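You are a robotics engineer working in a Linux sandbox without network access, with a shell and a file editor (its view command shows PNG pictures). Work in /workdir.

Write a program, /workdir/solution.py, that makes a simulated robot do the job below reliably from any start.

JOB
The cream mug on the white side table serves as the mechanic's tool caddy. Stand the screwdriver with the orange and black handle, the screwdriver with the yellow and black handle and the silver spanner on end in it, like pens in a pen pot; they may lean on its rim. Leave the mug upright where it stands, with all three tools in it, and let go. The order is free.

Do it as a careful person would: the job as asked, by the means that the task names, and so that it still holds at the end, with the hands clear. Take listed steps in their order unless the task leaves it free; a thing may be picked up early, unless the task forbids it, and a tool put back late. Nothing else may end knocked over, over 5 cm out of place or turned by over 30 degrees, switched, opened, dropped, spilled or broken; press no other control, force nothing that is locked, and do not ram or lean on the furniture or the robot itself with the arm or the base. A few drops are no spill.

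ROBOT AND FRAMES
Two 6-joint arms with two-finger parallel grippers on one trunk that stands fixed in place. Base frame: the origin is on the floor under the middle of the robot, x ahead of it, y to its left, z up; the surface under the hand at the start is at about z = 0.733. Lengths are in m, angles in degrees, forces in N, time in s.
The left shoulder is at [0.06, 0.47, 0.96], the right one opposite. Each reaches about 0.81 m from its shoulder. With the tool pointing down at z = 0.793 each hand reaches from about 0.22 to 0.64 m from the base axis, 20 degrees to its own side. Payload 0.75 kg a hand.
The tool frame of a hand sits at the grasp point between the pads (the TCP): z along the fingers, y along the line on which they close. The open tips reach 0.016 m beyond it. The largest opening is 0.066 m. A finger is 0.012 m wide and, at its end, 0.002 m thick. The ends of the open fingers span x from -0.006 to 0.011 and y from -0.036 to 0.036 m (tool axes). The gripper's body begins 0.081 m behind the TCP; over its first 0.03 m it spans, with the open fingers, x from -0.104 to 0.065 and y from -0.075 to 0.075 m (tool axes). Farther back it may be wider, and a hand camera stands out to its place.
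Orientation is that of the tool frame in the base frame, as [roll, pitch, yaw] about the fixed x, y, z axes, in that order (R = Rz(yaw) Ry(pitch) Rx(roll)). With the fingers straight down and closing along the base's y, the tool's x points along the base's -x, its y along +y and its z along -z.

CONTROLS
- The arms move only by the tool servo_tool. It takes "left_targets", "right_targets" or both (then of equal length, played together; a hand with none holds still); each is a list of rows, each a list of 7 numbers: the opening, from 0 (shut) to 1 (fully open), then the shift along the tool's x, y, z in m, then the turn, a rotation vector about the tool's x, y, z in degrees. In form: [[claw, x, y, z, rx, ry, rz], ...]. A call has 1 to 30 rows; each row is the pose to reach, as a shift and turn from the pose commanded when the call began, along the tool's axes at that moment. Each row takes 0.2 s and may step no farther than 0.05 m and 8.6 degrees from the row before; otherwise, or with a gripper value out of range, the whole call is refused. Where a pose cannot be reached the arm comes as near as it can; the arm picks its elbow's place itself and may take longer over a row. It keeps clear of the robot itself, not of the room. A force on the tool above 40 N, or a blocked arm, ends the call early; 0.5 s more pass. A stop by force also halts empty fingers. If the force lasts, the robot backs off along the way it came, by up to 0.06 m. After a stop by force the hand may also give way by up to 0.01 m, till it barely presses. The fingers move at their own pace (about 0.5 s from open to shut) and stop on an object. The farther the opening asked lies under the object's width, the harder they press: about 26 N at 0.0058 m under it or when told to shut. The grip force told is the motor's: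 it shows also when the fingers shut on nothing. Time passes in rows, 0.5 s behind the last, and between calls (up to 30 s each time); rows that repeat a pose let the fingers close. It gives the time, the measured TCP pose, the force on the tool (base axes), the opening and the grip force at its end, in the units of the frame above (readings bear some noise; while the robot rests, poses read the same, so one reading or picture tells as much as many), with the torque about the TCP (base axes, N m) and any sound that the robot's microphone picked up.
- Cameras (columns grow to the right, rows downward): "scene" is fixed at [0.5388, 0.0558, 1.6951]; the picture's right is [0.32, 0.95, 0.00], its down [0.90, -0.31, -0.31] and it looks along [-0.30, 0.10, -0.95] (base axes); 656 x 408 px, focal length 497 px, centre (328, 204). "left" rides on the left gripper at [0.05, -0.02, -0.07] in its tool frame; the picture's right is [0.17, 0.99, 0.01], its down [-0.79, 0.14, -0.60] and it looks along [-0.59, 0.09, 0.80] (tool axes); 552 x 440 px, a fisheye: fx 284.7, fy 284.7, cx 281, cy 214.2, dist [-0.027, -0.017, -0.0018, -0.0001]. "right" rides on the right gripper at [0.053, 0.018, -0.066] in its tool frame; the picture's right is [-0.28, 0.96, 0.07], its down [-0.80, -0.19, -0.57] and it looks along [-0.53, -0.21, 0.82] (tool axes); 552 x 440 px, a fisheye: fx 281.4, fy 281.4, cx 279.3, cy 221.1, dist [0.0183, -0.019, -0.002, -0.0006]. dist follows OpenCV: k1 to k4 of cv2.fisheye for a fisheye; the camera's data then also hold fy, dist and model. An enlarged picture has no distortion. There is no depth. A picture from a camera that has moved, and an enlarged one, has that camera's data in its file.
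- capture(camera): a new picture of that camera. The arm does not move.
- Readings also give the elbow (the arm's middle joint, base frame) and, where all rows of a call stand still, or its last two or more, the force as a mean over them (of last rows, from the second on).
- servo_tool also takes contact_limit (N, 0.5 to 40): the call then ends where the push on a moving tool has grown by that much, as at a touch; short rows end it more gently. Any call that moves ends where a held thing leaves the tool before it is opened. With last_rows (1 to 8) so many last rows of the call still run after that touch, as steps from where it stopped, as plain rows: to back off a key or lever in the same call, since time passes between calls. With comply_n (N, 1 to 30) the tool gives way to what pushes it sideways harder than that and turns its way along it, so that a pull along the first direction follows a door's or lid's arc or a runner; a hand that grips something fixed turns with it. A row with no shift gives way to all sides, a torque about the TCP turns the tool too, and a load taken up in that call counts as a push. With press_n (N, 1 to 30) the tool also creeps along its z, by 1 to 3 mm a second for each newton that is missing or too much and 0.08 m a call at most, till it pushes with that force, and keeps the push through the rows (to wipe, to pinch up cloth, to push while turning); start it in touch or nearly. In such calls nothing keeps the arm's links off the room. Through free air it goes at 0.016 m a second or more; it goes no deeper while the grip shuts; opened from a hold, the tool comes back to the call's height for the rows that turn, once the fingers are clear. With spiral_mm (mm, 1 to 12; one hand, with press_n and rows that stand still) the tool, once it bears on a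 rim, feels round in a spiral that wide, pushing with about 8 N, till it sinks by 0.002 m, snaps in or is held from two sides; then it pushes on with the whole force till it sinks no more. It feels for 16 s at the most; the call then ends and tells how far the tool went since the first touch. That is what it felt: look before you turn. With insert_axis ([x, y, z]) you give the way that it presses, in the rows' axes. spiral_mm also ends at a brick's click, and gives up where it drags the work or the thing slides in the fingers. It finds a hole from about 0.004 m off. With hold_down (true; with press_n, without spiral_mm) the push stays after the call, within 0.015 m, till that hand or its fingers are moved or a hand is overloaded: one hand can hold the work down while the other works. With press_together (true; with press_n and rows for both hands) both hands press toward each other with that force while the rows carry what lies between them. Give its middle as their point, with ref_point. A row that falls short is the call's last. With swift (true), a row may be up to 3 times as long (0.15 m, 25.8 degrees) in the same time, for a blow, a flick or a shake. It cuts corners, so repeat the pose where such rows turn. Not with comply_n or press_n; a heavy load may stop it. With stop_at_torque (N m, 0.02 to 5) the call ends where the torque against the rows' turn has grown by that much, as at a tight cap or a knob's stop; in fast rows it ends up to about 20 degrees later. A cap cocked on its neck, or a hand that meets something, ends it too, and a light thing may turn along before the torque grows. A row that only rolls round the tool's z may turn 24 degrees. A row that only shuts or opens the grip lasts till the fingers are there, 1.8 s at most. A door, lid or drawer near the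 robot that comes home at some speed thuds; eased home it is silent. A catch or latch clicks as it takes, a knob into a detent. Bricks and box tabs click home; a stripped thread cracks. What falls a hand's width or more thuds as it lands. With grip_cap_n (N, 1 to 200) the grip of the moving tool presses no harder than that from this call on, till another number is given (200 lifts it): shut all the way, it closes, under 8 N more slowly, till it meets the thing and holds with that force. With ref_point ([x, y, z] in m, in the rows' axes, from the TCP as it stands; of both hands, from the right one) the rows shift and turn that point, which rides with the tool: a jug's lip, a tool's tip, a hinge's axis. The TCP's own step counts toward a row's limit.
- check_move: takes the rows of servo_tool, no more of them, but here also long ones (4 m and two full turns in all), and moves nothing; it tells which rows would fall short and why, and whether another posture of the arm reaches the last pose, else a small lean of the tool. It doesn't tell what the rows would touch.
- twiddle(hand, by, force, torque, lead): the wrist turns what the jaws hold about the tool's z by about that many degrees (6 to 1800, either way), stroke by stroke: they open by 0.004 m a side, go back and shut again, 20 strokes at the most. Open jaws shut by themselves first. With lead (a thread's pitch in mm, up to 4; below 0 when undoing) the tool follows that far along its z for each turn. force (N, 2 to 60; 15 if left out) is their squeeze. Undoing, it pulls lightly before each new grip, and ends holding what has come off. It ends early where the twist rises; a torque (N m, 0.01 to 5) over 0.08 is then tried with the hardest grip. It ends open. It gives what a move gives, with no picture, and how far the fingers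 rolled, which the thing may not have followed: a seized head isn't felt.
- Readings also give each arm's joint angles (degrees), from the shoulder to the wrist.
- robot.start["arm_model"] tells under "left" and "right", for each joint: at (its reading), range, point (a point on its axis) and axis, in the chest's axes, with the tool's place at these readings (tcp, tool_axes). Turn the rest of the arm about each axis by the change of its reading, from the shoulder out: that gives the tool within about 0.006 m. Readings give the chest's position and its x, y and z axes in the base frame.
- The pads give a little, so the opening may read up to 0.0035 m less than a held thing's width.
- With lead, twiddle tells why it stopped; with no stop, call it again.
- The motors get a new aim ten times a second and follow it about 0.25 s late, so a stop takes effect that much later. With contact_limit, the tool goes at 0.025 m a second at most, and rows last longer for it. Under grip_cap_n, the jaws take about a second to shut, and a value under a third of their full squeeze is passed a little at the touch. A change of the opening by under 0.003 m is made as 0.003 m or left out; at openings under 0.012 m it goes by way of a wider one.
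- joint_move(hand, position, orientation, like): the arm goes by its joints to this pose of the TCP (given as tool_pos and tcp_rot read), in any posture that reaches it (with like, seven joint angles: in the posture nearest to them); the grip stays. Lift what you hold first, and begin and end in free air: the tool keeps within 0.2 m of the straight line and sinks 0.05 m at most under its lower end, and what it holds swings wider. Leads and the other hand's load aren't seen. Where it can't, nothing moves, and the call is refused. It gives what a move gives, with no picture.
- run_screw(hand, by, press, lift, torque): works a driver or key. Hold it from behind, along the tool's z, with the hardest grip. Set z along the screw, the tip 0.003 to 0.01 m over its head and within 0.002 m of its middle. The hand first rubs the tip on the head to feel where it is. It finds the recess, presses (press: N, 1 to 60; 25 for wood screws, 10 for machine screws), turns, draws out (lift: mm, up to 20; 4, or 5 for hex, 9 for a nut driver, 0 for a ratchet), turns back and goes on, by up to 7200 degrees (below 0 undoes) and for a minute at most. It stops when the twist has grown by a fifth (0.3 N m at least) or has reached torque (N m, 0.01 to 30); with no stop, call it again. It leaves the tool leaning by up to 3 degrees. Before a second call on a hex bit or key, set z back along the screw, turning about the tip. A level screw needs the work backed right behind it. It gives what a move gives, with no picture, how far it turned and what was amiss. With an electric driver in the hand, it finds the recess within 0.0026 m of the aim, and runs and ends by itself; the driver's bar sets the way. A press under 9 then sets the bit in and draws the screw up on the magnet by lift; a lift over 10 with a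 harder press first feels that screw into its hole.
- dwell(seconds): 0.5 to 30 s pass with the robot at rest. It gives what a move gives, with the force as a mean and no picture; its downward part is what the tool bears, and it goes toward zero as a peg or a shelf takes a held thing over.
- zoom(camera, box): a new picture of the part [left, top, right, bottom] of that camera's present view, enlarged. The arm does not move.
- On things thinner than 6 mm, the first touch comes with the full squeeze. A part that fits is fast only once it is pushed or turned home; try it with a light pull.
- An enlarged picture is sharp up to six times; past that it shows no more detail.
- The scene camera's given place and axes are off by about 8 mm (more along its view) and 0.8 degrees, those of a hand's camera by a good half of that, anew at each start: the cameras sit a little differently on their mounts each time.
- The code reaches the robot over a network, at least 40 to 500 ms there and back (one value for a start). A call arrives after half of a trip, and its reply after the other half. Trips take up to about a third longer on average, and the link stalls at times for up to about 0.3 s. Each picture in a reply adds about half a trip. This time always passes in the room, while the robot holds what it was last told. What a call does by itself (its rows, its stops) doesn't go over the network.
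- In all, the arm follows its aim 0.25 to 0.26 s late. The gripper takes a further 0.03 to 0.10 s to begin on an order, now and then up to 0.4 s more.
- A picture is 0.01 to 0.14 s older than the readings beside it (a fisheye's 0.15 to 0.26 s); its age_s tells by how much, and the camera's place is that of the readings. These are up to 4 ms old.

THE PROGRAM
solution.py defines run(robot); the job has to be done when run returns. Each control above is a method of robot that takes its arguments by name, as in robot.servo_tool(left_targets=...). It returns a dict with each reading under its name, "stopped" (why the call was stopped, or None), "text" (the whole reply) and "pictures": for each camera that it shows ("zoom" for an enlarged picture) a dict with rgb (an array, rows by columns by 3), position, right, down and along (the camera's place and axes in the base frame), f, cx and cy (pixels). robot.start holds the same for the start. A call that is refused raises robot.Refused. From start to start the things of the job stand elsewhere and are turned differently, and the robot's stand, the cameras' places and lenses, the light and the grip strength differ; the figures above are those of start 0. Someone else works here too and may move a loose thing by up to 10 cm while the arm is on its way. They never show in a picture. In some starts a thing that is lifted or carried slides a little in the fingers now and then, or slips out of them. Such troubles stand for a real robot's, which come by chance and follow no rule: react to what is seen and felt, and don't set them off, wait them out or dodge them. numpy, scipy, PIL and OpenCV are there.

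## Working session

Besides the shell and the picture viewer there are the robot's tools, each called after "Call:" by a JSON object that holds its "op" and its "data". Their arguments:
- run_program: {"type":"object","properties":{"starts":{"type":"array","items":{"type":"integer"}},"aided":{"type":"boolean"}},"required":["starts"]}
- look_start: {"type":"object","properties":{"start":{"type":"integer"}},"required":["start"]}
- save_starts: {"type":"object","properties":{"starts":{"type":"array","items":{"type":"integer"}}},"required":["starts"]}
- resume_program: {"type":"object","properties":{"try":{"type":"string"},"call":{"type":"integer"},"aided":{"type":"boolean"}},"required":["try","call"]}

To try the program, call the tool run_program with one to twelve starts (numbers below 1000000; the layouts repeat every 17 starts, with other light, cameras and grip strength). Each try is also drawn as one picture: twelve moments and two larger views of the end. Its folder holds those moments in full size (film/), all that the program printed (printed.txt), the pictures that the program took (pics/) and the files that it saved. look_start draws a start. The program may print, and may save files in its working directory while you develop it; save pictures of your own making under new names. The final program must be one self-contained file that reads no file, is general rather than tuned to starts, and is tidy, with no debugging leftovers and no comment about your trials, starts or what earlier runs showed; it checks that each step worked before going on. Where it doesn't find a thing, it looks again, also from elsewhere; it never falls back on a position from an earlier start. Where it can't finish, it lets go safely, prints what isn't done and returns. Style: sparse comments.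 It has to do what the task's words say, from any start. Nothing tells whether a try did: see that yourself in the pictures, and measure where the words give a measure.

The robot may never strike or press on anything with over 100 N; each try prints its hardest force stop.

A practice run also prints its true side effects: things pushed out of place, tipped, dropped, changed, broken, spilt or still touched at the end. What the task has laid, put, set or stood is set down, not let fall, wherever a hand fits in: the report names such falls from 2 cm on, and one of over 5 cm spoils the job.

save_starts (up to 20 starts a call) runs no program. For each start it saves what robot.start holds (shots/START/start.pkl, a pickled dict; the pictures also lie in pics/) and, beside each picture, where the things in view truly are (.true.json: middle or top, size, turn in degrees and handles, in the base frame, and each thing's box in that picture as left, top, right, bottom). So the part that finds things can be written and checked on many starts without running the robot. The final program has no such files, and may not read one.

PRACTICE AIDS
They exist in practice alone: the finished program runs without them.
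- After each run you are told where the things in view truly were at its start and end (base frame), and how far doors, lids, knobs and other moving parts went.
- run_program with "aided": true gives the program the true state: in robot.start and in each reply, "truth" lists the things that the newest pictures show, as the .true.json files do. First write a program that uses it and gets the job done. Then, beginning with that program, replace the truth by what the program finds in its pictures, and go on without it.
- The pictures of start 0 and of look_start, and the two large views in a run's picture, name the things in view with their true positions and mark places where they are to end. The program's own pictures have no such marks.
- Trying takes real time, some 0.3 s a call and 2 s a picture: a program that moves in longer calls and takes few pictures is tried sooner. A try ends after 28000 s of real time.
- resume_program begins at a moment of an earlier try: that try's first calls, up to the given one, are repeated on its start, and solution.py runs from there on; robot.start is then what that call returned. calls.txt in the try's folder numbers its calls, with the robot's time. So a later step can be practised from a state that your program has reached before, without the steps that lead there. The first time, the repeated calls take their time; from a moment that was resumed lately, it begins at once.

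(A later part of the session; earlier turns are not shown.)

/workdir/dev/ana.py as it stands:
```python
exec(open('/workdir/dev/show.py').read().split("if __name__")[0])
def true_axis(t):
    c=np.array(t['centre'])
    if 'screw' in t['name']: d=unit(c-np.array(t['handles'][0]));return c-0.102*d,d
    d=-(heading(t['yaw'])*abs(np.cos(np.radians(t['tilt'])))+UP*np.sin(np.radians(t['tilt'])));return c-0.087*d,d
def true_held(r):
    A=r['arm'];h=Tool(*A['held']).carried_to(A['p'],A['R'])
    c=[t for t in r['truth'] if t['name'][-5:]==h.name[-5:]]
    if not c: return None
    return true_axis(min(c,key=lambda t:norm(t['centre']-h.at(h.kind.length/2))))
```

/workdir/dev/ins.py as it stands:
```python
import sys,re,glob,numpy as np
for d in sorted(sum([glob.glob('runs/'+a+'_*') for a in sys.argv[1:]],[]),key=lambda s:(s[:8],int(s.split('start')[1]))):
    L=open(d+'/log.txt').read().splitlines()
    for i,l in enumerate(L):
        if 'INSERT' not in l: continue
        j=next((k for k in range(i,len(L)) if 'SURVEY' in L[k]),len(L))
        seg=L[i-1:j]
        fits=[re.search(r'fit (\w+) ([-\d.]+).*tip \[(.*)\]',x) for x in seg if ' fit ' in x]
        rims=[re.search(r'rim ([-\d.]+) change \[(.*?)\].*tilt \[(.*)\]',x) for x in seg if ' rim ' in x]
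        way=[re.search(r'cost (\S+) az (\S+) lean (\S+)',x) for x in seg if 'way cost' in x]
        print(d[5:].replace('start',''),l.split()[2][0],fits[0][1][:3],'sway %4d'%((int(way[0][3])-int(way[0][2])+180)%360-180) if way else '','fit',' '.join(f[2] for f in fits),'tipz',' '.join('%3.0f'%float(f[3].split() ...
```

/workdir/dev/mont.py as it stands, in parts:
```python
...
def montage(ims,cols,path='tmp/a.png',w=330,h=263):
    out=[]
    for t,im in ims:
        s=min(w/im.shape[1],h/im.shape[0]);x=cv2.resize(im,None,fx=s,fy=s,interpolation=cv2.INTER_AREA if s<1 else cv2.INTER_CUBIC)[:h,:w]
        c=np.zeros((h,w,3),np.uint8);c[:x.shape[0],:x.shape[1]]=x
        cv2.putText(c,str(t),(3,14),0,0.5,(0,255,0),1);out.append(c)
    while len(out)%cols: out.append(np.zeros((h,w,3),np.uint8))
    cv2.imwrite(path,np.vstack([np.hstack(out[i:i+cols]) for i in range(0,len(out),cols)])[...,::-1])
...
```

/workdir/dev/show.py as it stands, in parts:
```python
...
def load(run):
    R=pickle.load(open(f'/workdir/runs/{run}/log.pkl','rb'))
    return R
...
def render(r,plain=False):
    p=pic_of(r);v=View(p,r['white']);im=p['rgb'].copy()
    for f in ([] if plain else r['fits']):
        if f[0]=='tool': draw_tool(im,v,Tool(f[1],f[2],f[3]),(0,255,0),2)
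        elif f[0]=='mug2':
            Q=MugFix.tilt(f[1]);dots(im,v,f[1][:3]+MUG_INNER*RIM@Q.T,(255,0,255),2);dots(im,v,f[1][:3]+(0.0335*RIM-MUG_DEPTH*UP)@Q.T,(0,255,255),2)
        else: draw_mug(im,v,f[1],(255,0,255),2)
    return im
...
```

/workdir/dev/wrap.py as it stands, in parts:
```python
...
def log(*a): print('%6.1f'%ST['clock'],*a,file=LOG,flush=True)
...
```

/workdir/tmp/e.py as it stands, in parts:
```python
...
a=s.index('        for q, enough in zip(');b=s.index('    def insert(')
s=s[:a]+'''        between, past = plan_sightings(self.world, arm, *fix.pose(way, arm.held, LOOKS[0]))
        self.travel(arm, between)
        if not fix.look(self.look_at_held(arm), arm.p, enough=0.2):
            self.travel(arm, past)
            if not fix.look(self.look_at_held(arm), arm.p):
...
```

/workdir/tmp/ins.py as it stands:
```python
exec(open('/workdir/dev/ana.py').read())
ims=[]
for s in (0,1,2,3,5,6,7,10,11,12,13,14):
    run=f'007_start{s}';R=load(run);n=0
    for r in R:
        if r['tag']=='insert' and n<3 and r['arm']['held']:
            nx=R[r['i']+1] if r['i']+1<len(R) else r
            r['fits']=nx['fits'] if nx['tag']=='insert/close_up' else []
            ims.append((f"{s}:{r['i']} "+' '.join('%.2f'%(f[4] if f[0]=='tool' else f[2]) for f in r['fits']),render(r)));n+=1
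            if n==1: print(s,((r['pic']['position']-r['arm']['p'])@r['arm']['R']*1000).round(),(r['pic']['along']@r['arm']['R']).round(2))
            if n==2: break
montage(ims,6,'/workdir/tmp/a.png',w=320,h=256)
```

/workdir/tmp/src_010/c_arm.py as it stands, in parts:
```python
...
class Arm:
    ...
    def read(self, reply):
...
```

```bash
cd /workdir && python dev/ins.py 012 | sed 's/| tilt.*) //' | cut -c1-210 | grep -v "rim  |"; for s in 110 102 105 107 103 108 0 5 10 11 13 14; do grep TRUE runs/012_start$s/log.txt | tail -1 | cut -c14-200; done; grep -n -E "PICK|SETBACK" runs/012_start102/log.txt | cut -c1-150
```

```text
012_0 l spa sway   19 fit 0.60 0.61 0.63 0.67 0.67 0.68 tipz  26  31  39  42  42  44 | rim 0.29 0.53 0.00 0.10 | chg  0  7  0  0 
012_0 l yel sway  -36 fit 0.76 0.71 0.73 0.75 0.80 tipz  36  37  32  34  34 | rim 0.66 0.51 0.44 | chg  6  5  2 
012_0 l ora sway   95 fit 0.80 0.75 0.79 0.73 0.83 0.84 tipz  37  37  41  36  26  17 | rim 0.34 0.52 0.13 0.14 | chg  0  5  2  8 
012_5 l spa sway    0 fit 0.66 0.69 0.68 0.68 0.70 0.68 tipz  30  34  32  32  32  29 | rim 0.23 0.54 0.09 0.10 | chg  0  8  0  0 
012_5 l yel sway  -35 fit 0.82 0.82 0.83 0.84 0.88 tipz  20  20  22  20  17 | rim 0.46 0.33 0.23 | chg  9  6  8 
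012_5 l ora sway  -95 fit 0.80 0.74 0.78 0.78 0.80 0.83 tipz  40  39  41  45  41  40 | rim 0.42 0.26 0.27 0.29 | chg  0 17 22  4 
012_10 l spa sway  -20 fit 0.66 0.66 0.64 0.67 0.69 0.71 tipz  36  38  37  38  38  41 | rim 0.39 0.47 0.21 0.22 | chg  0  7  8  3 
012_10 l yel sway   34 fit 0.84 0.81 0.79 0.86 0.83 tipz  12  14  14  14  14 | rim 0.37 0.37 0.27 | chg  8  9  3 
012_10 l ora sway   82 fit 0.77 0.75 0.75 0.80 tipz  38  35  32  39 | rim 0.30 0.39 0.06 | chg  0  7  0 !the mug is not under the orange screwdriver i
012_10 l ora sway   94 fit 0.75 0.76 0.73 0.72 0.76 0.69 tipz  37  38  39  37  37  45 | rim 0.31 0.57 0.20 0.20 | chg  0  7  8  7 
012_11 l spa sway    0 fit 0.63 0.62 0.56 0.66 0.66 0.67 tipz  39  34  38  36  34  33 | rim 0.62 0.51 0.30 0.28 | chg  0  7  6  4 
012_11 l yel sway   49 fit 0.82 0.82 0.81 0.87 0.81 tipz   4   7   7   7  15 | rim 0.36 0.31 0.33 | chg 20  7  5 
012_11 l ora sway   37 fit 0.79 0.76 0.78 0.79 0.81 0.74 tipz  46  44  41  41  44  45 | rim 0.30 0.32 0.17 0.19 | chg  0 10 19  8 
012_13 l spa sway   18 fit 0.71 0.64 0.66 0.67 0.60 0.61 tipz  12  18  18  20  22  26 | rim 0.43 0.60 0.33 0.16 | chg  0  8 19  9 
012_13 l yel sway   68 fit 0.78 0.80 0.82 0.82 0.83 tipz  50  48  52  52  52 | rim 0.33 0.30 0.32 | chg 21  3 11 
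012_13 l ora sway  -65 fit 0.86 0.81 0.86 0.83 0.84 0.85 tipz  14  15  12  11  15  18 | rim 0.44 0.30 0.33 0.31 | chg  0 13 18  7 
012_14 l spa sway    0 fit 0.71 0.62 0.70 0.64 0.59 0.63 tipz  19  40  39  38  45  43 | rim 0.69 0.52 0.41 0.23 | chg  0  6 11  1 
012_14 l yel sway   53 fit 0.78 0.74 0.74 0.77 0.80 tipz  39  37  37  36  35 | rim 0.35 0.45 0.40 | chg 12  7  2 
012_14 l ora sway  -95 fit 0.74 0.76 0.80 0.75 0.79 0.75 tipz  35  36  33  38  41  39 | rim 0.46 0.35 0.41 0.38 | chg  0  7 14  1 
012_102 l yel sway   50 fit 0.83 0.77 0.78 0.83 0.85 tipz  19  20  20  16  15 | rim 0.37 0.21 0.23 | chg  7  9  3 
012_102 l ora sway    0 fit 0.76 0.75 0.77 0.79 0.75 0.81 tipz  38  39  35  38  36  35 | rim 0.38 0.34 0.21 0.26 | chg  0 11  4 12 
012_102 l spa sway  -51 fit 0.65 0.63 0.66 0.68 0.69 0.68 tipz  15  18  18  10  13  14 | rim 0.29 0.28 0.27 0.14 | chg  0 10 12  3 
012_103 l spa sway   20 fit 0.66 0.63 0.63 0.63 0.64 0.73 tipz  35  37  35  35  36  33 | rim 0.43 0.48 0.24 0.22 | chg  0 19  4  2 
012_103 l yel sway  -37 fit 0.72 0.67 0.67 0.69 0.75 tipz  50  52  51  51  50 | rim 0.52 0.36 0.33 | chg 27 13  2 
012_103 l ora sway  -82 fit 0.70 0.74 0.80 0.71 0.75 0.76 tipz  39  36  38  35  35  39 | rim 0.33 0.26 0.28 0.30 | chg  0 15 15  2 
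012_105 l spa sway    0 fit 0.65 0.66 0.69 0.69 0.68 0.68 tipz  30  28  30  34  35  39 | rim 0.31 0.46 0.00 0.11 | chg  0 14  0  0 
012_105 l yel sway   52 fit 0.77 0.69 0.75 0.82 0.83 tipz  36  37  35  35  35 | rim 0.36 0.13 0.18 | chg  4  4  5 
012_105 l ora sway   38 fit 0.81 0.78 0.84 0.77 0.80 tipz  54  55  55  51  47 | rim 0.21 0.33 0.10 0.01 | chg  0  5  0  0 !the mug is not under the orange screwdriver i
012_105 l ora sway   94 fit 0.80 0.79 0.79 0.81 0.85 0.78 tipz  29  32  29  31  30  36 | rim 0.31 0.50 0.10 0.14 | chg  0  4  0  8 
012_107 l spa sway    0 fit 0.72 0.65 0.75 0.74 0.60 0.72 tipz  29  45  39  40  32  39 | rim 0.44 0.60 0.41 0.26 | chg  0 14  8  8 
012_107 l yel sway  -35 fit 0.68 0.83 0.81 0.84 0.85 tipz  21  17  18  18  18 | rim 0.65 0.56 0.31 | chg  6  7  2 
012_107 l ora sway   70 fit 0.69 0.64 0.67 0.62 0.64 0.64 tipz  52  64  70  71  71  70 | rim 0.31 0.47 0.14 0.16 | chg  0  9  5  7 
012_108 l spa sway   38 fit 0.70 0.59 0.64 0.66 0.65 0.69 tipz  31  32  32  33  33  32 | rim 0.43 0.89 0.24 0.25 | chg  0  9  3  5 
012_108 r yel sway   18 fit 0.83 0.79 0.79 0.76 0.83 tipz  32  32  33  26  29 | rim 0.64 0.62 0.52 | chg  9  1  2 
012_108 r ora sway   36 fit 0.81 0.80 0.82 0.79 0.80 0.83 tipz  33  34  34  35  34  35 | rim 0.57 0.35 0.45 0.31 | chg  0  7  2  2 
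012_110 l spa sway    0 fit 0.62 0.64 0.66 0.65 0.65 0.66 tipz  40  36  35  34  34  33 | rim 0.03 0.43 -0.00 0.09 | chg  0  3  0  0 
012_110 l yel sway   36 fit 0.86 0.79 0.80 0.86 0.83 tipz  36  34  36  33  32 | rim 0.41 0.20 0.27 | chg 15  9  2 
012_110 l ora sway   37 fit 0.82 0.77 0.82 0.78 tipz  44  46  44  42 | rim 0.26 0.46 0.11 | chg  0  6  0 !the mug is not under the orange screwdriver i
012_110 l ora sway   37 fit 0.87 0.83 0.89 0.84 0.85 0.83 tipz  42  41  42  38  40  41 | rim 0.27 0.50 0.20 0.21 | chg  0  9 11  2 
TRUE mug [490. 220. 738.] | cro tip [-35  22   1] lean 35 to -27 | cro tip [-32 -14   2] lean 33 to 54 | spa tip [14 27  3] lean 36 to -111
TRUE mug [405. 300. 740.] | cro tip [ 2 24 13] lean 37 to -88 | cro tip [-40  -6   1] lean 34 to 17 | spa tip [21 20  2] lean 35 to -131
TRUE mug [368. 250. 746.] | cro tip [-11  22   0] lean 28 to -61 | cro tip [  1 -30  15] lean 40 to 87 | spa tip [14 26  2] lean 35 to -106
TRUE mug [373. 181. 733.] | cro tip [ 5 25  0] lean 31 to -118 | cro tip [-20  29   0] lean 28 to -27 | spa tip [-14 -24   1] lean 34 to 46
TRUE mug [574. 154. 739.] | cro tip [-4 27  1] lean 30 to -96 | cro tip [ 6 34  1] lean 31 to -131 | spa tip [-26 -14   2] lean 36 to 25
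TRUE mug [366.  15. 740.] | cro tip [-31 -12   1] lean 31 to 44 | cro tip [  3 -30   1] lean 31 to 121 | spa tip [-16  25   2] lean 35 to -49
TRUE mug [407. 296. 740.] | cro tip [-39   1   1] lean 34 to -0 | cro tip [ 15 -21   0] lean 26 to 159 | spa tip [  2 -29   3] lean 36 to 90
TRUE mug [373. 181. 733.] | cro tip [-10  39  10] lean 40 to -96 | cro tip [ 16 -24   1] lean 29 to 135 | spa tip [-25 -16   2] lean 35 to 44
TRUE mug [310. 283. 734.] | cro tip [-16  38   1] lean 35 to -60 | cro tip [-17  21   0] lean 24 to 2 | spa tip [29  7  3] lean 36 to -158
TRUE mug [423. 270. 737.] | cro tip [-26  11   0] lean 29 to -24 | cro tip [-27  -1  56] lean 28 to 48 | spa tip [14 27  3] lean 36 to -116
TRUE mug [239. 229. 748.] | cro tip [-31  26   1] lean 35 to -36 | cro tip [39 15  2] lean 32 to -165 | spa tip [ 2 29  3] lean 36 to -88
TRUE mug [338. 249. 747.] | cro tip [-32  26   1] lean 33 to -19 | cro tip [ 21 -18   1] lean 28 to 115 | spa tip [17 24  2] lean 36 to -124
13:   4.8 PICK left spanner s0.055 A pitch -13 roll 0 sw 0
21:  14.8 SETBACK the spanner is not where it was pick
35:  20.3 PICK left spanner s0.080 A pitch -13 roll 0 sw 0
50:  40.1 SETBACK stopped in row 2 (left hand): the force on the tool passed its limit at 40 N (the readings are from after the stop); the commanded p
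65:  48.2 PICK left spanner s0.080 B pitch -13 roll 0 sw -0
77:  68.5 SETBACK the fingers missed the spanner pick
92:  77.7 PICK left spanner s0.080 A pitch -13 roll 0 sw 0
104:  96.6 SETBACK the fingers missed the spanner pick
119: 104.7 PICK left spanner s0.080 A pitch -13 roll 0 sw 0
154: 139.2 PICK left yellow screwdriver s0.047 A pitch 4 roll 16 sw 0
212: 200.6 PICK left orange screwdriver s0.047 B pitch -3 roll 0 sw -0
244: 242.4 PICK left orange screwdriver s0.047 A pitch 11 roll 0 sw 0
262: 263.0 SETBACK the orange screwdriver lies askew in the fingers insert
265: 265.3 SETBACK stopped in row 1 (left hand): the held thing left the tool; the commanded pose is now the measured one free_hands/lay_down/travel
278: 270.2 PICK left orange screwdriver s0.047 A pitch 11 roll 8 sw 0
342: 331.1 PICK left spanner s0.055 A pitch 4 roll 0 sw 0
357: 349.4 SETBACK stopped in row 4 (left hand): the held thing left the tool; the commanded pose is now the measured one pick
372: 356.0 PICK left spanner s0.055 A pitch 4 roll 0 sw 0
```

```bash
cd /workdir && cat > dev/ends.py <<'E'
exec(open('/workdir/dev/ana.py').read())
ims=[]
for d in sorted(glob.glob('/workdir/runs/%s_*'%sys.argv[1])):
    f=sorted(glob.glob(d+'/pics/*zoom*.png'))
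    f=[x for x in f if json.load(open(x[:-3]+'json'))['position'][2]>1.35][-1]
    im=cv2.imread(f)[...,::-1];h,w=im.shape[:2]
    ims.append((d.split('start')[1],im[:,(w-h)//2:(w+h)//2].copy()))
montage(ims,4,'/workdir/tmp/a.png',w=400,h=400)
E
ls runs/012_start11/pics | tail -4; python dev/ends.py 012; sed -n '22,135p' runs/012_start102/log.txt | grep -v -E "standing|TRUE|yellow|orange|handle" | cut -c1-160
```

```text
160_scene.json
160_scene.png
161_zoom.json
161_zoom.png
  17.2   line left [296.8 465.7 820.9] err [ 0.4 -1.2 -1.7] q [ -6   7 136   7  50  23] F [-0.8, -0.9, -11.4] w 0.066
  17.2 SURVEY
  20.3   pic 4 survey capture scene
  20.3     mug 0.82 [406.3 293.  731.5]
  20.3   pic 5 survey/close_up zoom scene
  20.3     lying spanne 0.66 [265.3 473.6 724. ] -36
  20.3 PICK left spanner s0.080 A pitch -13 roll 0 sw 0
  27.6   travel left [ -3  -3 146   9  49  26] err [1.5 2.8 1.8] w 0.066
  27.6   pic 6 pick capture left
  27.6     fit spanne 0.61 moved [-5.8  3.3  1.6] hand [-26.4  -0.8  88.6] tip [-118.2    0.9   68.3]
  29.2   line left [259.1 482.2 815.8] err [ 3.6 -1.5  0.8] q [ -4   2 144   9  46  24] F [-10.0, 1.8, 4.3] w 0.066
  30.5   line left [259.1 482.2 778.2] err [-2.8  1.  -0. ] q [ -3  10 146  12  36  22] F [3.6, -1.8, 7.2] w 0.066
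  30.5   pic 7 pick capture left
  30.5     fit spanne 0.63 moved [-0.  -0.4 -0.3] hand [-9.   0.5 38.8] tip [-100.5    1.1   17. ]
  32.1   line left [258.9 481.9 766.2] err [ 3.1 -0.8  0. ] q [ -4  13 145  13  34  20] F [-8.3, 1.4, 8.1] w 0.036
  33.2   line left [258.9 481.9 761.4] err [-2.9  0.7 -0.8] q [ -3  14 146  13  32  21] F [4.3, -1.3, 6.8] w 0.036
  36.3   press moved [-1.5  0.4 -6.7] F [2.1, -0.4, 7.1] z 753.9
  38.9   grip (0.0,) 0.0126 z 753.8
  38.9   correct [-1.5  2.9  4.7]
  40.1   STOP servo_tool stopped in row 2 (left hand): the force on the tool passed its limit at 40 N (the readings are from after the stop); the commanded pose
  40.1   line left [254.5 483.  765.8] err [ -0.8   0.2 -10.1] q [ -3  15 146  13  31  21] F [1.6, -1.4, 4.5] w 0.0
  40.1 SETBACK stopped in row 2 (left hand): the force on the tool passed its limit at 40 N (the readings are from after the stop); the commanded pose is now th
  42.9   grip (0.03,) 0.03 z 755.7
  45.1   line left [258.9 481.9 820.4] err [-1.4 -0.5 -2.3] q [ -3   1 144   9  47  25] F [-1.5, 2.0, -13.1] w 0.03
  45.1 SURVEY
  48.2   pic 8 survey capture scene
  48.2     mug 0.82 [403.2 294.5 736.4]
  48.2   pic 9 survey/close_up zoom scene
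  48.2     lying spanne 0.53 [247.6 479.9 732.7] -34
  48.2 PICK left spanner s0.080 B pitch -13 roll 0 sw -0
  56.4   travel left [ -10    4  135    7   53 -160] err [0.7 3.9 1.1] w 0.066
  56.4   pic 10 pick capture left
  56.4     fit spanne 0.63 moved [-5.6  1.5 -7.2] hand [-46.2   3.4 114.5] tip [45.9  2.  95.5]
  58.7   line left [240.7 486.6 821.2] err [-1.5  0.3 -2.4] q [  -2   -2  148   10   46 -156] F [13.2, -2.2, -6.6] w 0.066
  60.0   line left [240.7 486.6 775.6] err [ 2.2 -0.1  2.7] q [  -2    8  149   12   34 -160] F [4.0, -0.2, 8.4] w 0.066
  60.0   pic 11 pick capture left
  60.0     fit spanne 0.53 moved [2.6 2.3 1.4] hand [ 6.9 -0.9 41.8] tip [98.9  0.1 22.3]
  61.7   line left [244.1 487.1 765.2] err [ 5.  -0.7  1.2] q [  -2   11  148   13   32 -160] F [-8.2, -0.4, 7.7] w 0.036
  62.9   line left [244.1 487.1 760.4] err [ 0.2 -0.4  1.4] q [  -2   12  149   14   30 -160] F [3.6, -0.5, 7.6] w 0.036
  65.4   press moved [-1.1  0.4 -3.9] F [3.7, -0.4, 8.7] z 757.9
  68.5   grip (0.0,) 0.0 z 757.0
  68.5 SETBACK the fingers missed the spanner pick
  71.2   grip (0.03,) 0.03 z 757.0
  73.5   line left [244.1 487.1 819.4] err [ 0.3 -0.2 -1.3] q [  -2   -1  147    9   46 -156] F [-1.3, 0.4, -12.2] w 0.03
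  73.5 SURVEY
  77.7   pic 12 survey capture scene
  77.7     mug 0.81 [403.3 294.5 736.2]
  77.7   pic 13 survey/close_up zoom scene
  77.7     lying spanne 0.56 [245.2 475.5 741.2] -34
  77.7 PICK left spanner s0.080 A pitch -13 roll 0 sw 0
  84.5   travel left [ -3 -15 146   8  60  27] err [1.4 3.5 1.1] w 0.066
  84.5   pic 14 pick capture left
  84.5     fit spanne 0.60 moved [-2.1 10.4 -2.7] hand [-40.6   5.3 130.2] tip [-132.4    6.4  110.2]
  86.1   line left [245.9 487.6 859.9] err [ 2.8 -1.4  0.2] q [ -2  -9 144   8  56  26] F [-10.6, -0.4, 3.4] w 0.066
  88.0   line left [245.9 487.6 778.7] err [-1.2  1.6  0.2] q [ -1   8 148  12  35  22] F [2.7, -1.3, 8.1] w 0.066
  88.0   pic 15 pick capture left
  88.0     fit spanne 0.62 moved [ 0.2 -1.2 -1.2] hand [-8.5 -1.7 40.2] tip [-100.1   -0.9   19.1]
  89.9   line left [245.3 486.6 765.7] err [-1.   0.  -0.5] q [ -2  12 148  13  32  19] F [1.2, 0.3, 8.5] w 0.036
  91.0   line left [245.3 486.6 760.9] err [ 4.3  0.1 -0.2] q [ -2  13 148  13  30  20] F [-6.5, -0.2, 8.3] w 0.036
  94.1   press moved [ 0.4  0.1 -5.1] F [-9.3, -2.0, 8.8] z 755.6
  96.6   grip (0.0,) 0.0 z 755.3
  96.6 SETBACK the fingers missed the spanner pick
  99.3   grip (0.03,) 0.03 z 755.4
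 101.6   line left [245.3 486.6 819.9] err [ 5.1 -0.8 -0.6] q [ -2  -1 146   9  46  24] F [-1.1, 1.9, -11.5] w 0.03
 101.6 SURVEY
 104.7   pic 16 survey capture scene
 104.7     mug 0.81 [403.5 294.7 735.7]
 104.7   pic 17 survey/close_up zoom scene
 104.7     lying spanne 0.53 [252.1 485.7 723.3] -32
 104.7 PICK left spanner s0.080 A pitch -13 roll 0 sw 0
 111.6   travel left [  0 -13 145   8  60  28] err [1.2 3.3 1.3] w 0.066
 111.6   pic 18 pick capture left
 111.6     fit spanne 0.66 moved [-2.   3.5 -2.5] hand [-40.4  -1.9 130.1] tip [-132.3   -0.2  110.5]
 113.2   line left [248.8 492.  860.1] err [ 2.4 -0.8  1.2] q [  0  -9 143   8  56  26] F [-11.1, 1.3, 3.8] w 0.066
 115.1   line left [248.8 492.  778.9] err [-1.3  0.  -0.8] q [  0   9 147  12  36  22] F [4.6, 0.6, 7.9] w 0.066
 115.1   pic 19 pick capture left
 115.1     fit spanne 0.63 moved [ 0.1 -2.1 -1.3] hand [-7.6 -1.4 39.5] tip [-99.1  -0.4  18. ]
 116.6   line left [247.7 490.1 765.8] err [-0.5  1.1 -0.1] q [  0  12 147  12  33  20] F [2.6, 0.7, 7.7] w 0.036
 117.5   line left [247.7 490.1 761. ] err [ 0.3  0.  -1. ] q [ -1  13 148  13  31  18] F [4.4, 1.1, 8.8] w 0.036
 120.6   press moved [-0.9 -0.5 -5.6] F [2.5, 0.4, 7.7] z 754.4
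 123.5   grip (0.0,) 0.0123 z 754.0
 123.5   correct [-0.4  1.1  0.5]
 124.4   line left [247.2 489.6 766. ] err [-3.1 -1.2 -2.6] q [ -1  12 148  12  32  19] F [9.5, -1.4, -14.7] w 0.0123
 125.5   line left [260.1 488.4 763.4] err [ 4.8 -0.6  3.6] q [ -1  13 144  11  34  20] F [-10.4, -0.7, 3.7] w 0.0123
 126.7   line left [264.9 487.8 807. ] err [-0.3  0.  -2.8] q [ -1   5 143   9  44  23] F [-2.0, 0.4, -13.2] w 0.0123
 126.7 LAY left
```

View /workdir/tmp/a.png

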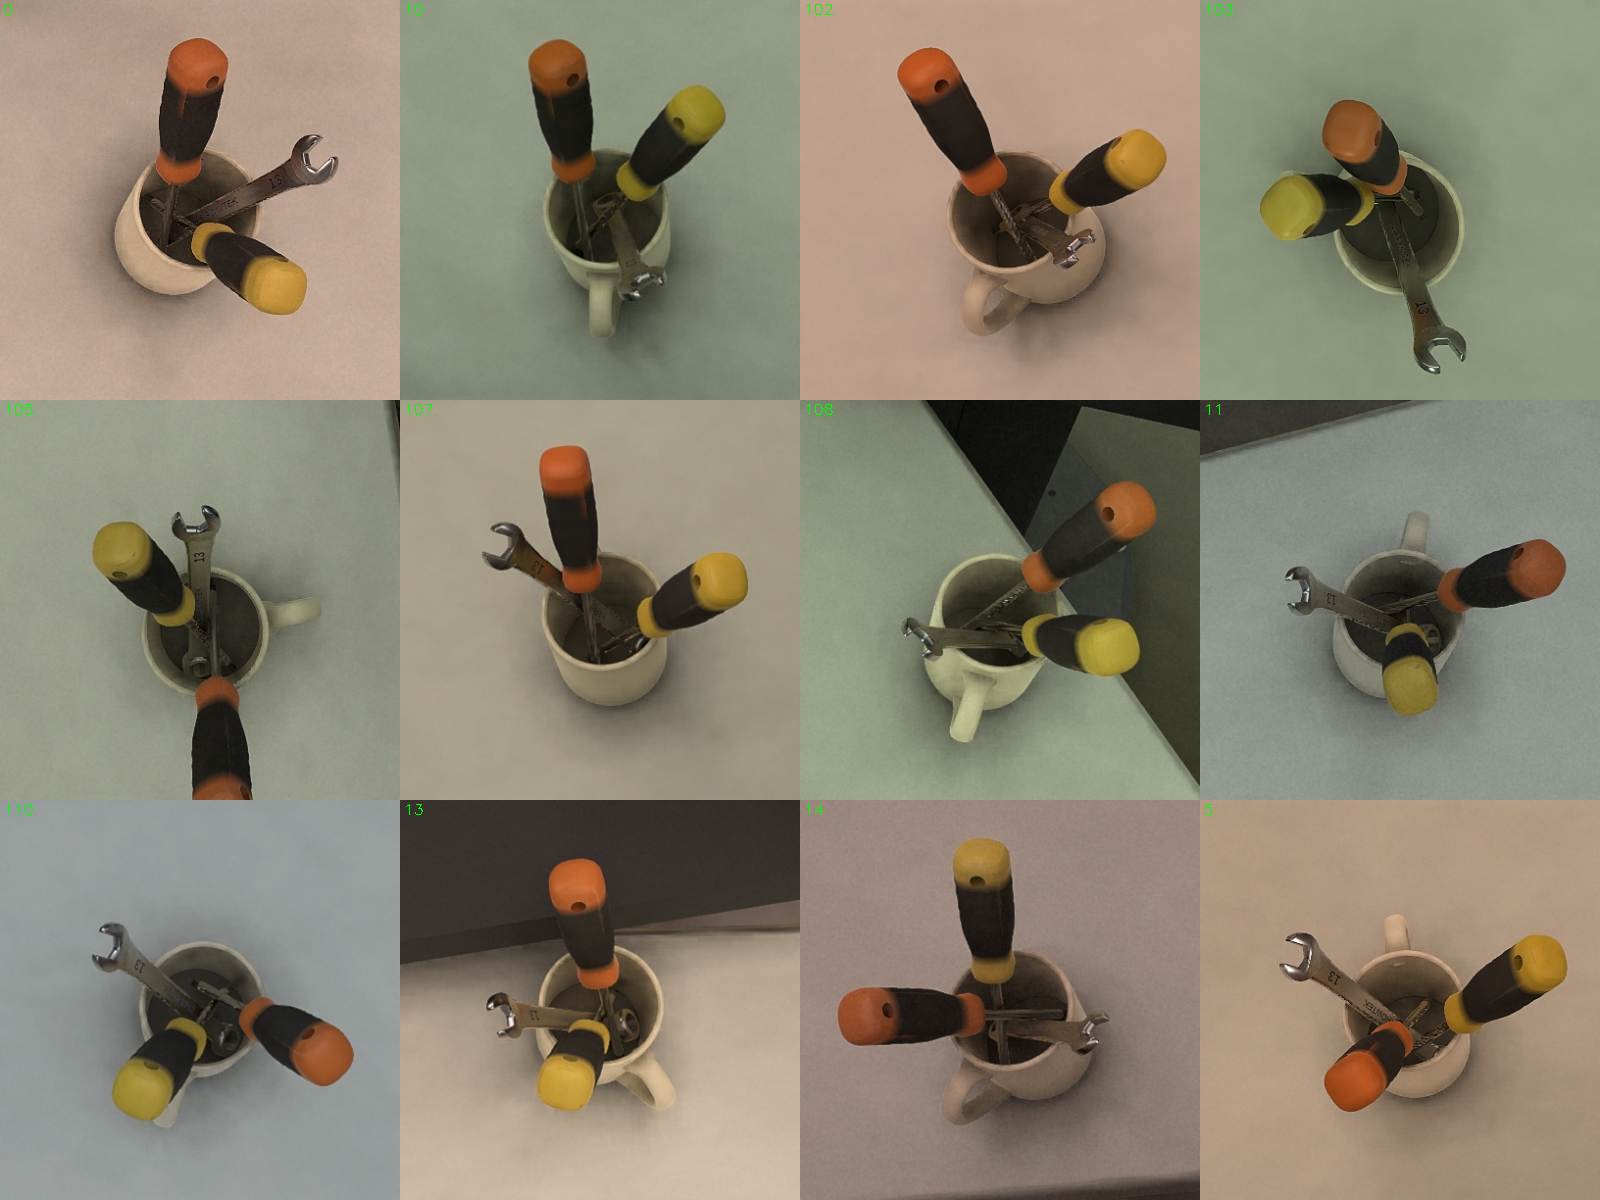

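```bash
cd /workdir && ls runs/012_start102/film; for s in 10 105 110; do grep -B4 "SETBACK the mug is not under" runs/012_start$s/log.txt | grep " pic "; done; grep -B3 "askew" runs/012_start10[27]/log.txt | cut -c1-170; sed -n 15,45p runs/012_start102/calls.txt | cut -c1-200
```

```text
00_0s.png
01_20s.png
02_48s.png
03_74s.png
04_97s.png
05_121s.png
06_161s.png
07_201s.png
08_243s.png
09_287s.png
10_356s.png
11_413s.png
 245.9   pic 34 insert capture left
 229.0   pic 35 insert capture left
 210.5   pic 30 insert capture left
runs/012_start102/log.txt- 263.0   pic 37 insert capture left
runs/012_start102/log.txt- 263.0       TRUE mug [405. 300. 740.] | cro tip [-22  23  15] lean 40 to -67
runs/012_start102/log.txt- 263.0     fit orange 0.31 moved [-12.4   1.1  -0.4] hand [12.   1.1  1.9] tip [-133.7   -3.    60.3]
runs/012_start102/log.txt: 263.0 SETBACK the orange screwdriver lies askew in the fingers insert
--
runs/012_start107/log.txt- 177.7   pic 27 insert capture left
runs/012_start107/log.txt- 177.7       TRUE mug [373. 181. 733.] | cro tip [-4 31  1] lean 31 to -108 | spa tip [-18 -24   3] lean 36 to 52
runs/012_start107/log.txt- 177.7     fit orange 0.54 moved [-0.2 -1.1  2.6] hand [ 0.3 -1.1  0.5] tip [-148.6  -33.6   38.3]
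runs/012_start107/log.txt: 177.7 SETBACK the orange screwdriver lies askew in the fingers insert
15 27.7 s capture
16 29.2 s servo_tool
17 30.5 s servo_tool
18 30.7 s capture
19 32.1 s servo_tool
20 33.2 s servo_tool
21 36.3 s servo_tool
22 38.9 s servo_tool
23 40.1 s servo_tool
24 42.9 s servo_tool
25 45.1 s servo_tool
26 48.2 s servo_tool
27 48.4 s capture
28 48.8 s zoom
29 56.4 s servo_tool
30 56.5 s capture
31 58.7 s servo_tool
32 60.0 s servo_tool
33 60.2 s capture
34 61.7 s servo_tool
35 62.9 s servo_tool
36 65.4 s servo_tool
37 68.5 s servo_tool
38 71.2 s servo_tool
39 73.5 s servo_tool
40 77.7 s servo_tool
41 77.8 s capture
42 78.2 s zoom
43 84.5 s servo_tool
44 84.6 s capture
45 86.1 s servo_tool
```

```bash
cd /workdir && cat > tmp/t9.py <<'E'
exec(open('/workdir/dev/ana.py').read())
ims=[(f,cv2.imread('runs/012_start102/film/'+f)[...,::-1].copy()) for f in('02_48s.png','04_97s.png')]
for a in '102:15 102:37 107:27 10:33 10:34 105:34 105:35 110:28 110:29 110:30'.split():
    run,i=a.split(':');r=load('012_start'+run)[int(i)];ims.append((a,render(r)))
montage(ims,4,'/workdir/tmp/a.png',w=490,h=390)
E
python tmp/t9.py
```

```text
(no output)
```

View /workdir/tmp/a.png

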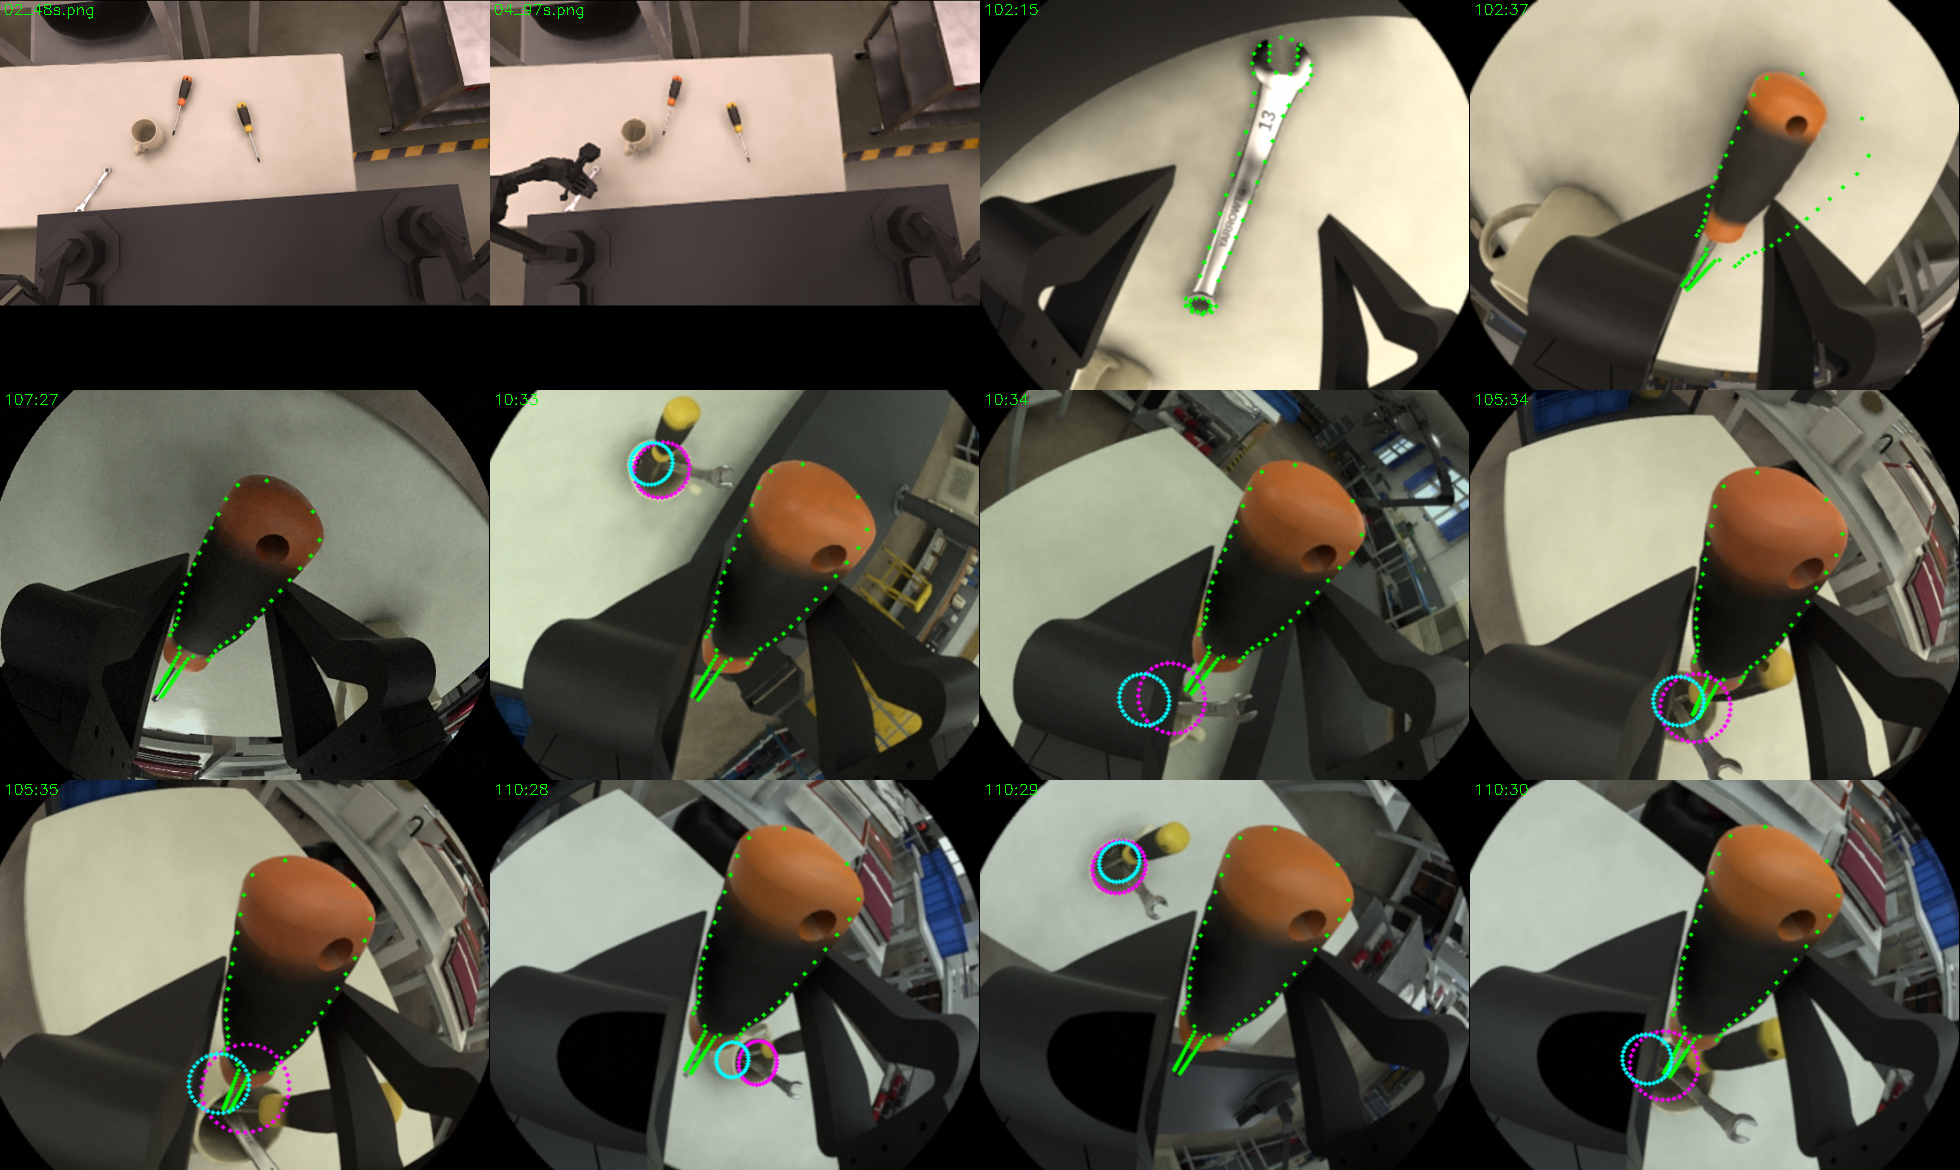

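```bash
cd /workdir && cat > tmp/t10.py <<'E'
import re,glob,numpy as np
rows=[]
for d in sorted(glob.glob('runs/00[678]_*')+glob.glob('runs/01*_*')):
    L=open(d+'/log.txt').read().splitlines();mode=None
    for i,l in enumerate(L):
        if 'PICK' in l: mode=l
        if 'INSERT' in l or 'LAY' in l: mode=None
        if 'press moved' in l and mode and 'line' in L[i-1] and 'grip' in L[i+1]:
            f=lambda s:[np.array(x.replace(',',' ').split(),float) for x in re.findall(r'\[(.*?)\]',s)]
            p,e,q,F0=f(L[i-1]);m,F1=f(l)
            w=float(L[i+1].split()[3]);r=np.hypot(p[0]-60,abs(p[1]-(470 if 'left' in mode else -470)))
            rows.append((r,q[1],q[2],q[4],F0[2],F1[2],m[2]+e[2],w*1000,'spanner' in mode,d[5:]))
rows.sort()
for r in rows[:22]: print('r %3.0f q %3.0f %3.0f %3.0f F %4.1f %4.1f sunk %5.1f w %4.1f %s %s'%r)
A=np.array([r[:9] for r in rows],float)
for lo in range(150,700,50):
    s=A[(A[:,0]>=lo)&(A[:,0]<lo+50)]
    if len(s): print(lo,len(s),np.median(s[:,4:7],0).round(1),s[:,6].max().round(1),'spanner w',np.sort(s[s[:,8]>0,7])[:6])
E
python tmp/t10.py
```

```text
r 185 q  12 149  30 F  7.6  8.7 sunk  -2.5 w  0.0 True 012_start102
r 186 q  13 148  30 F  8.3  8.8 sunk  -5.3 w  0.0 True 012_start102
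r 189 q  13 148  31 F  8.8  7.7 sunk  -6.6 w 12.3 True 012_start102
r 199 q  14 146  32 F  6.8  7.1 sunk  -7.5 w 12.6 True 012_start102
r 226 q  16 145  22 F 14.8 14.2 sunk   1.5 w 11.9 True 012_start0
r 226 q  17 139  36 F  7.8  7.7 sunk  -8.0 w 13.8 True 010_start102
r 235 q  18 138  36 F  6.5 12.6 sunk  -8.6 w 14.6 True 011_start0
r 235 q  18 138  36 F  6.9 11.0 sunk  -8.2 w 14.0 True 008_start0
r 235 q  18 138  36 F  7.2  7.0 sunk  -8.8 w 13.8 True 010_start102
r 236 q  18 137  37 F  7.7  7.8 sunk  -8.3 w 13.5 True 011_start102
r 238 q  19 138  35 F  5.4 13.4 sunk  -4.1 w 14.6 True 007_start0
r 277 q  23 130  36 F  6.6 10.5 sunk  -5.6 w 13.8 True 007_start10
r 281 q  18 136  30 F  7.7 13.4 sunk -11.3 w 14.1 True 010_start102
r 287 q  23 128  39 F  6.6 14.2 sunk -11.2 w 13.8 True 012_start10
r 290 q  19 134  30 F  7.7 13.6 sunk -10.2 w 14.0 True 011_start0
r 291 q  24 127  39 F  6.7 14.0 sunk -10.8 w 13.8 True 008_start10
r 293 q  24 127  39 F  6.0 12.8 sunk -11.1 w 14.0 True 011_start10
r 294 q  19 133  31 F  7.6 15.1 sunk -11.4 w 14.1 True 011_start102
r 295 q  20 133  31 F  6.8 18.7 sunk -10.2 w 14.0 True 008_start0
r 297 q  23 128  38 F  6.8  8.3 sunk -13.3 w 13.8 True 011_start5
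r 302 q  26 123  42 F  6.0 13.8 sunk -10.0 w 13.8 True 008_start10
r 303 q  26 123  42 F  5.4 12.9 sunk  -9.9 w 13.5 True 011_start10
150 4 [ 8.   8.2 -5.9] -2.5 spanner w [ 0.   0.  12.3 12.6]
200 7 [ 7.2 11.  -8.2] 1.5 spanner w [11.9 13.5 13.8 13.8 14.  14.6]
250 9 [  6.8  13.6 -11.1] -5.6 spanner w [13.8 13.8 13.8 13.8 14.  14. ]
300 5 [ 6.  11.9 -8.8] 3.9 spanner w [13.5 13.5 13.8 14.8]
350 15 [  5.8  11.9 -10. ] -5.3 spanner w [13.8 13.8 14.  14.  14.1 14.1]
400 43 [ 5.8  9.9 -8.7] 4.4 spanner w [11.9 12.2 13.5 13.7 13.8 13.8]
450 54 [ 5.4  9.4 -5.4] 4.9 spanner w [13.5 13.5 13.5 13.5 13.5 13.6]
500 75 [ 5.   9.1 -9.2] 3.8 spanner w [12.5 13.1 13.3 13.3 13.5 13.7]
550 32 [ 4.9  9.  -8.1] 0.3 spanner w [13.2 13.6 13.8 14.  14.8]
600 32 [ 5.6  9.1 -9.1] 0.9 spanner w [14.1 14.1 14.1 14.1]
650 1 [ 5.9  8.5 -6.1] -6.1 spanner w []
```

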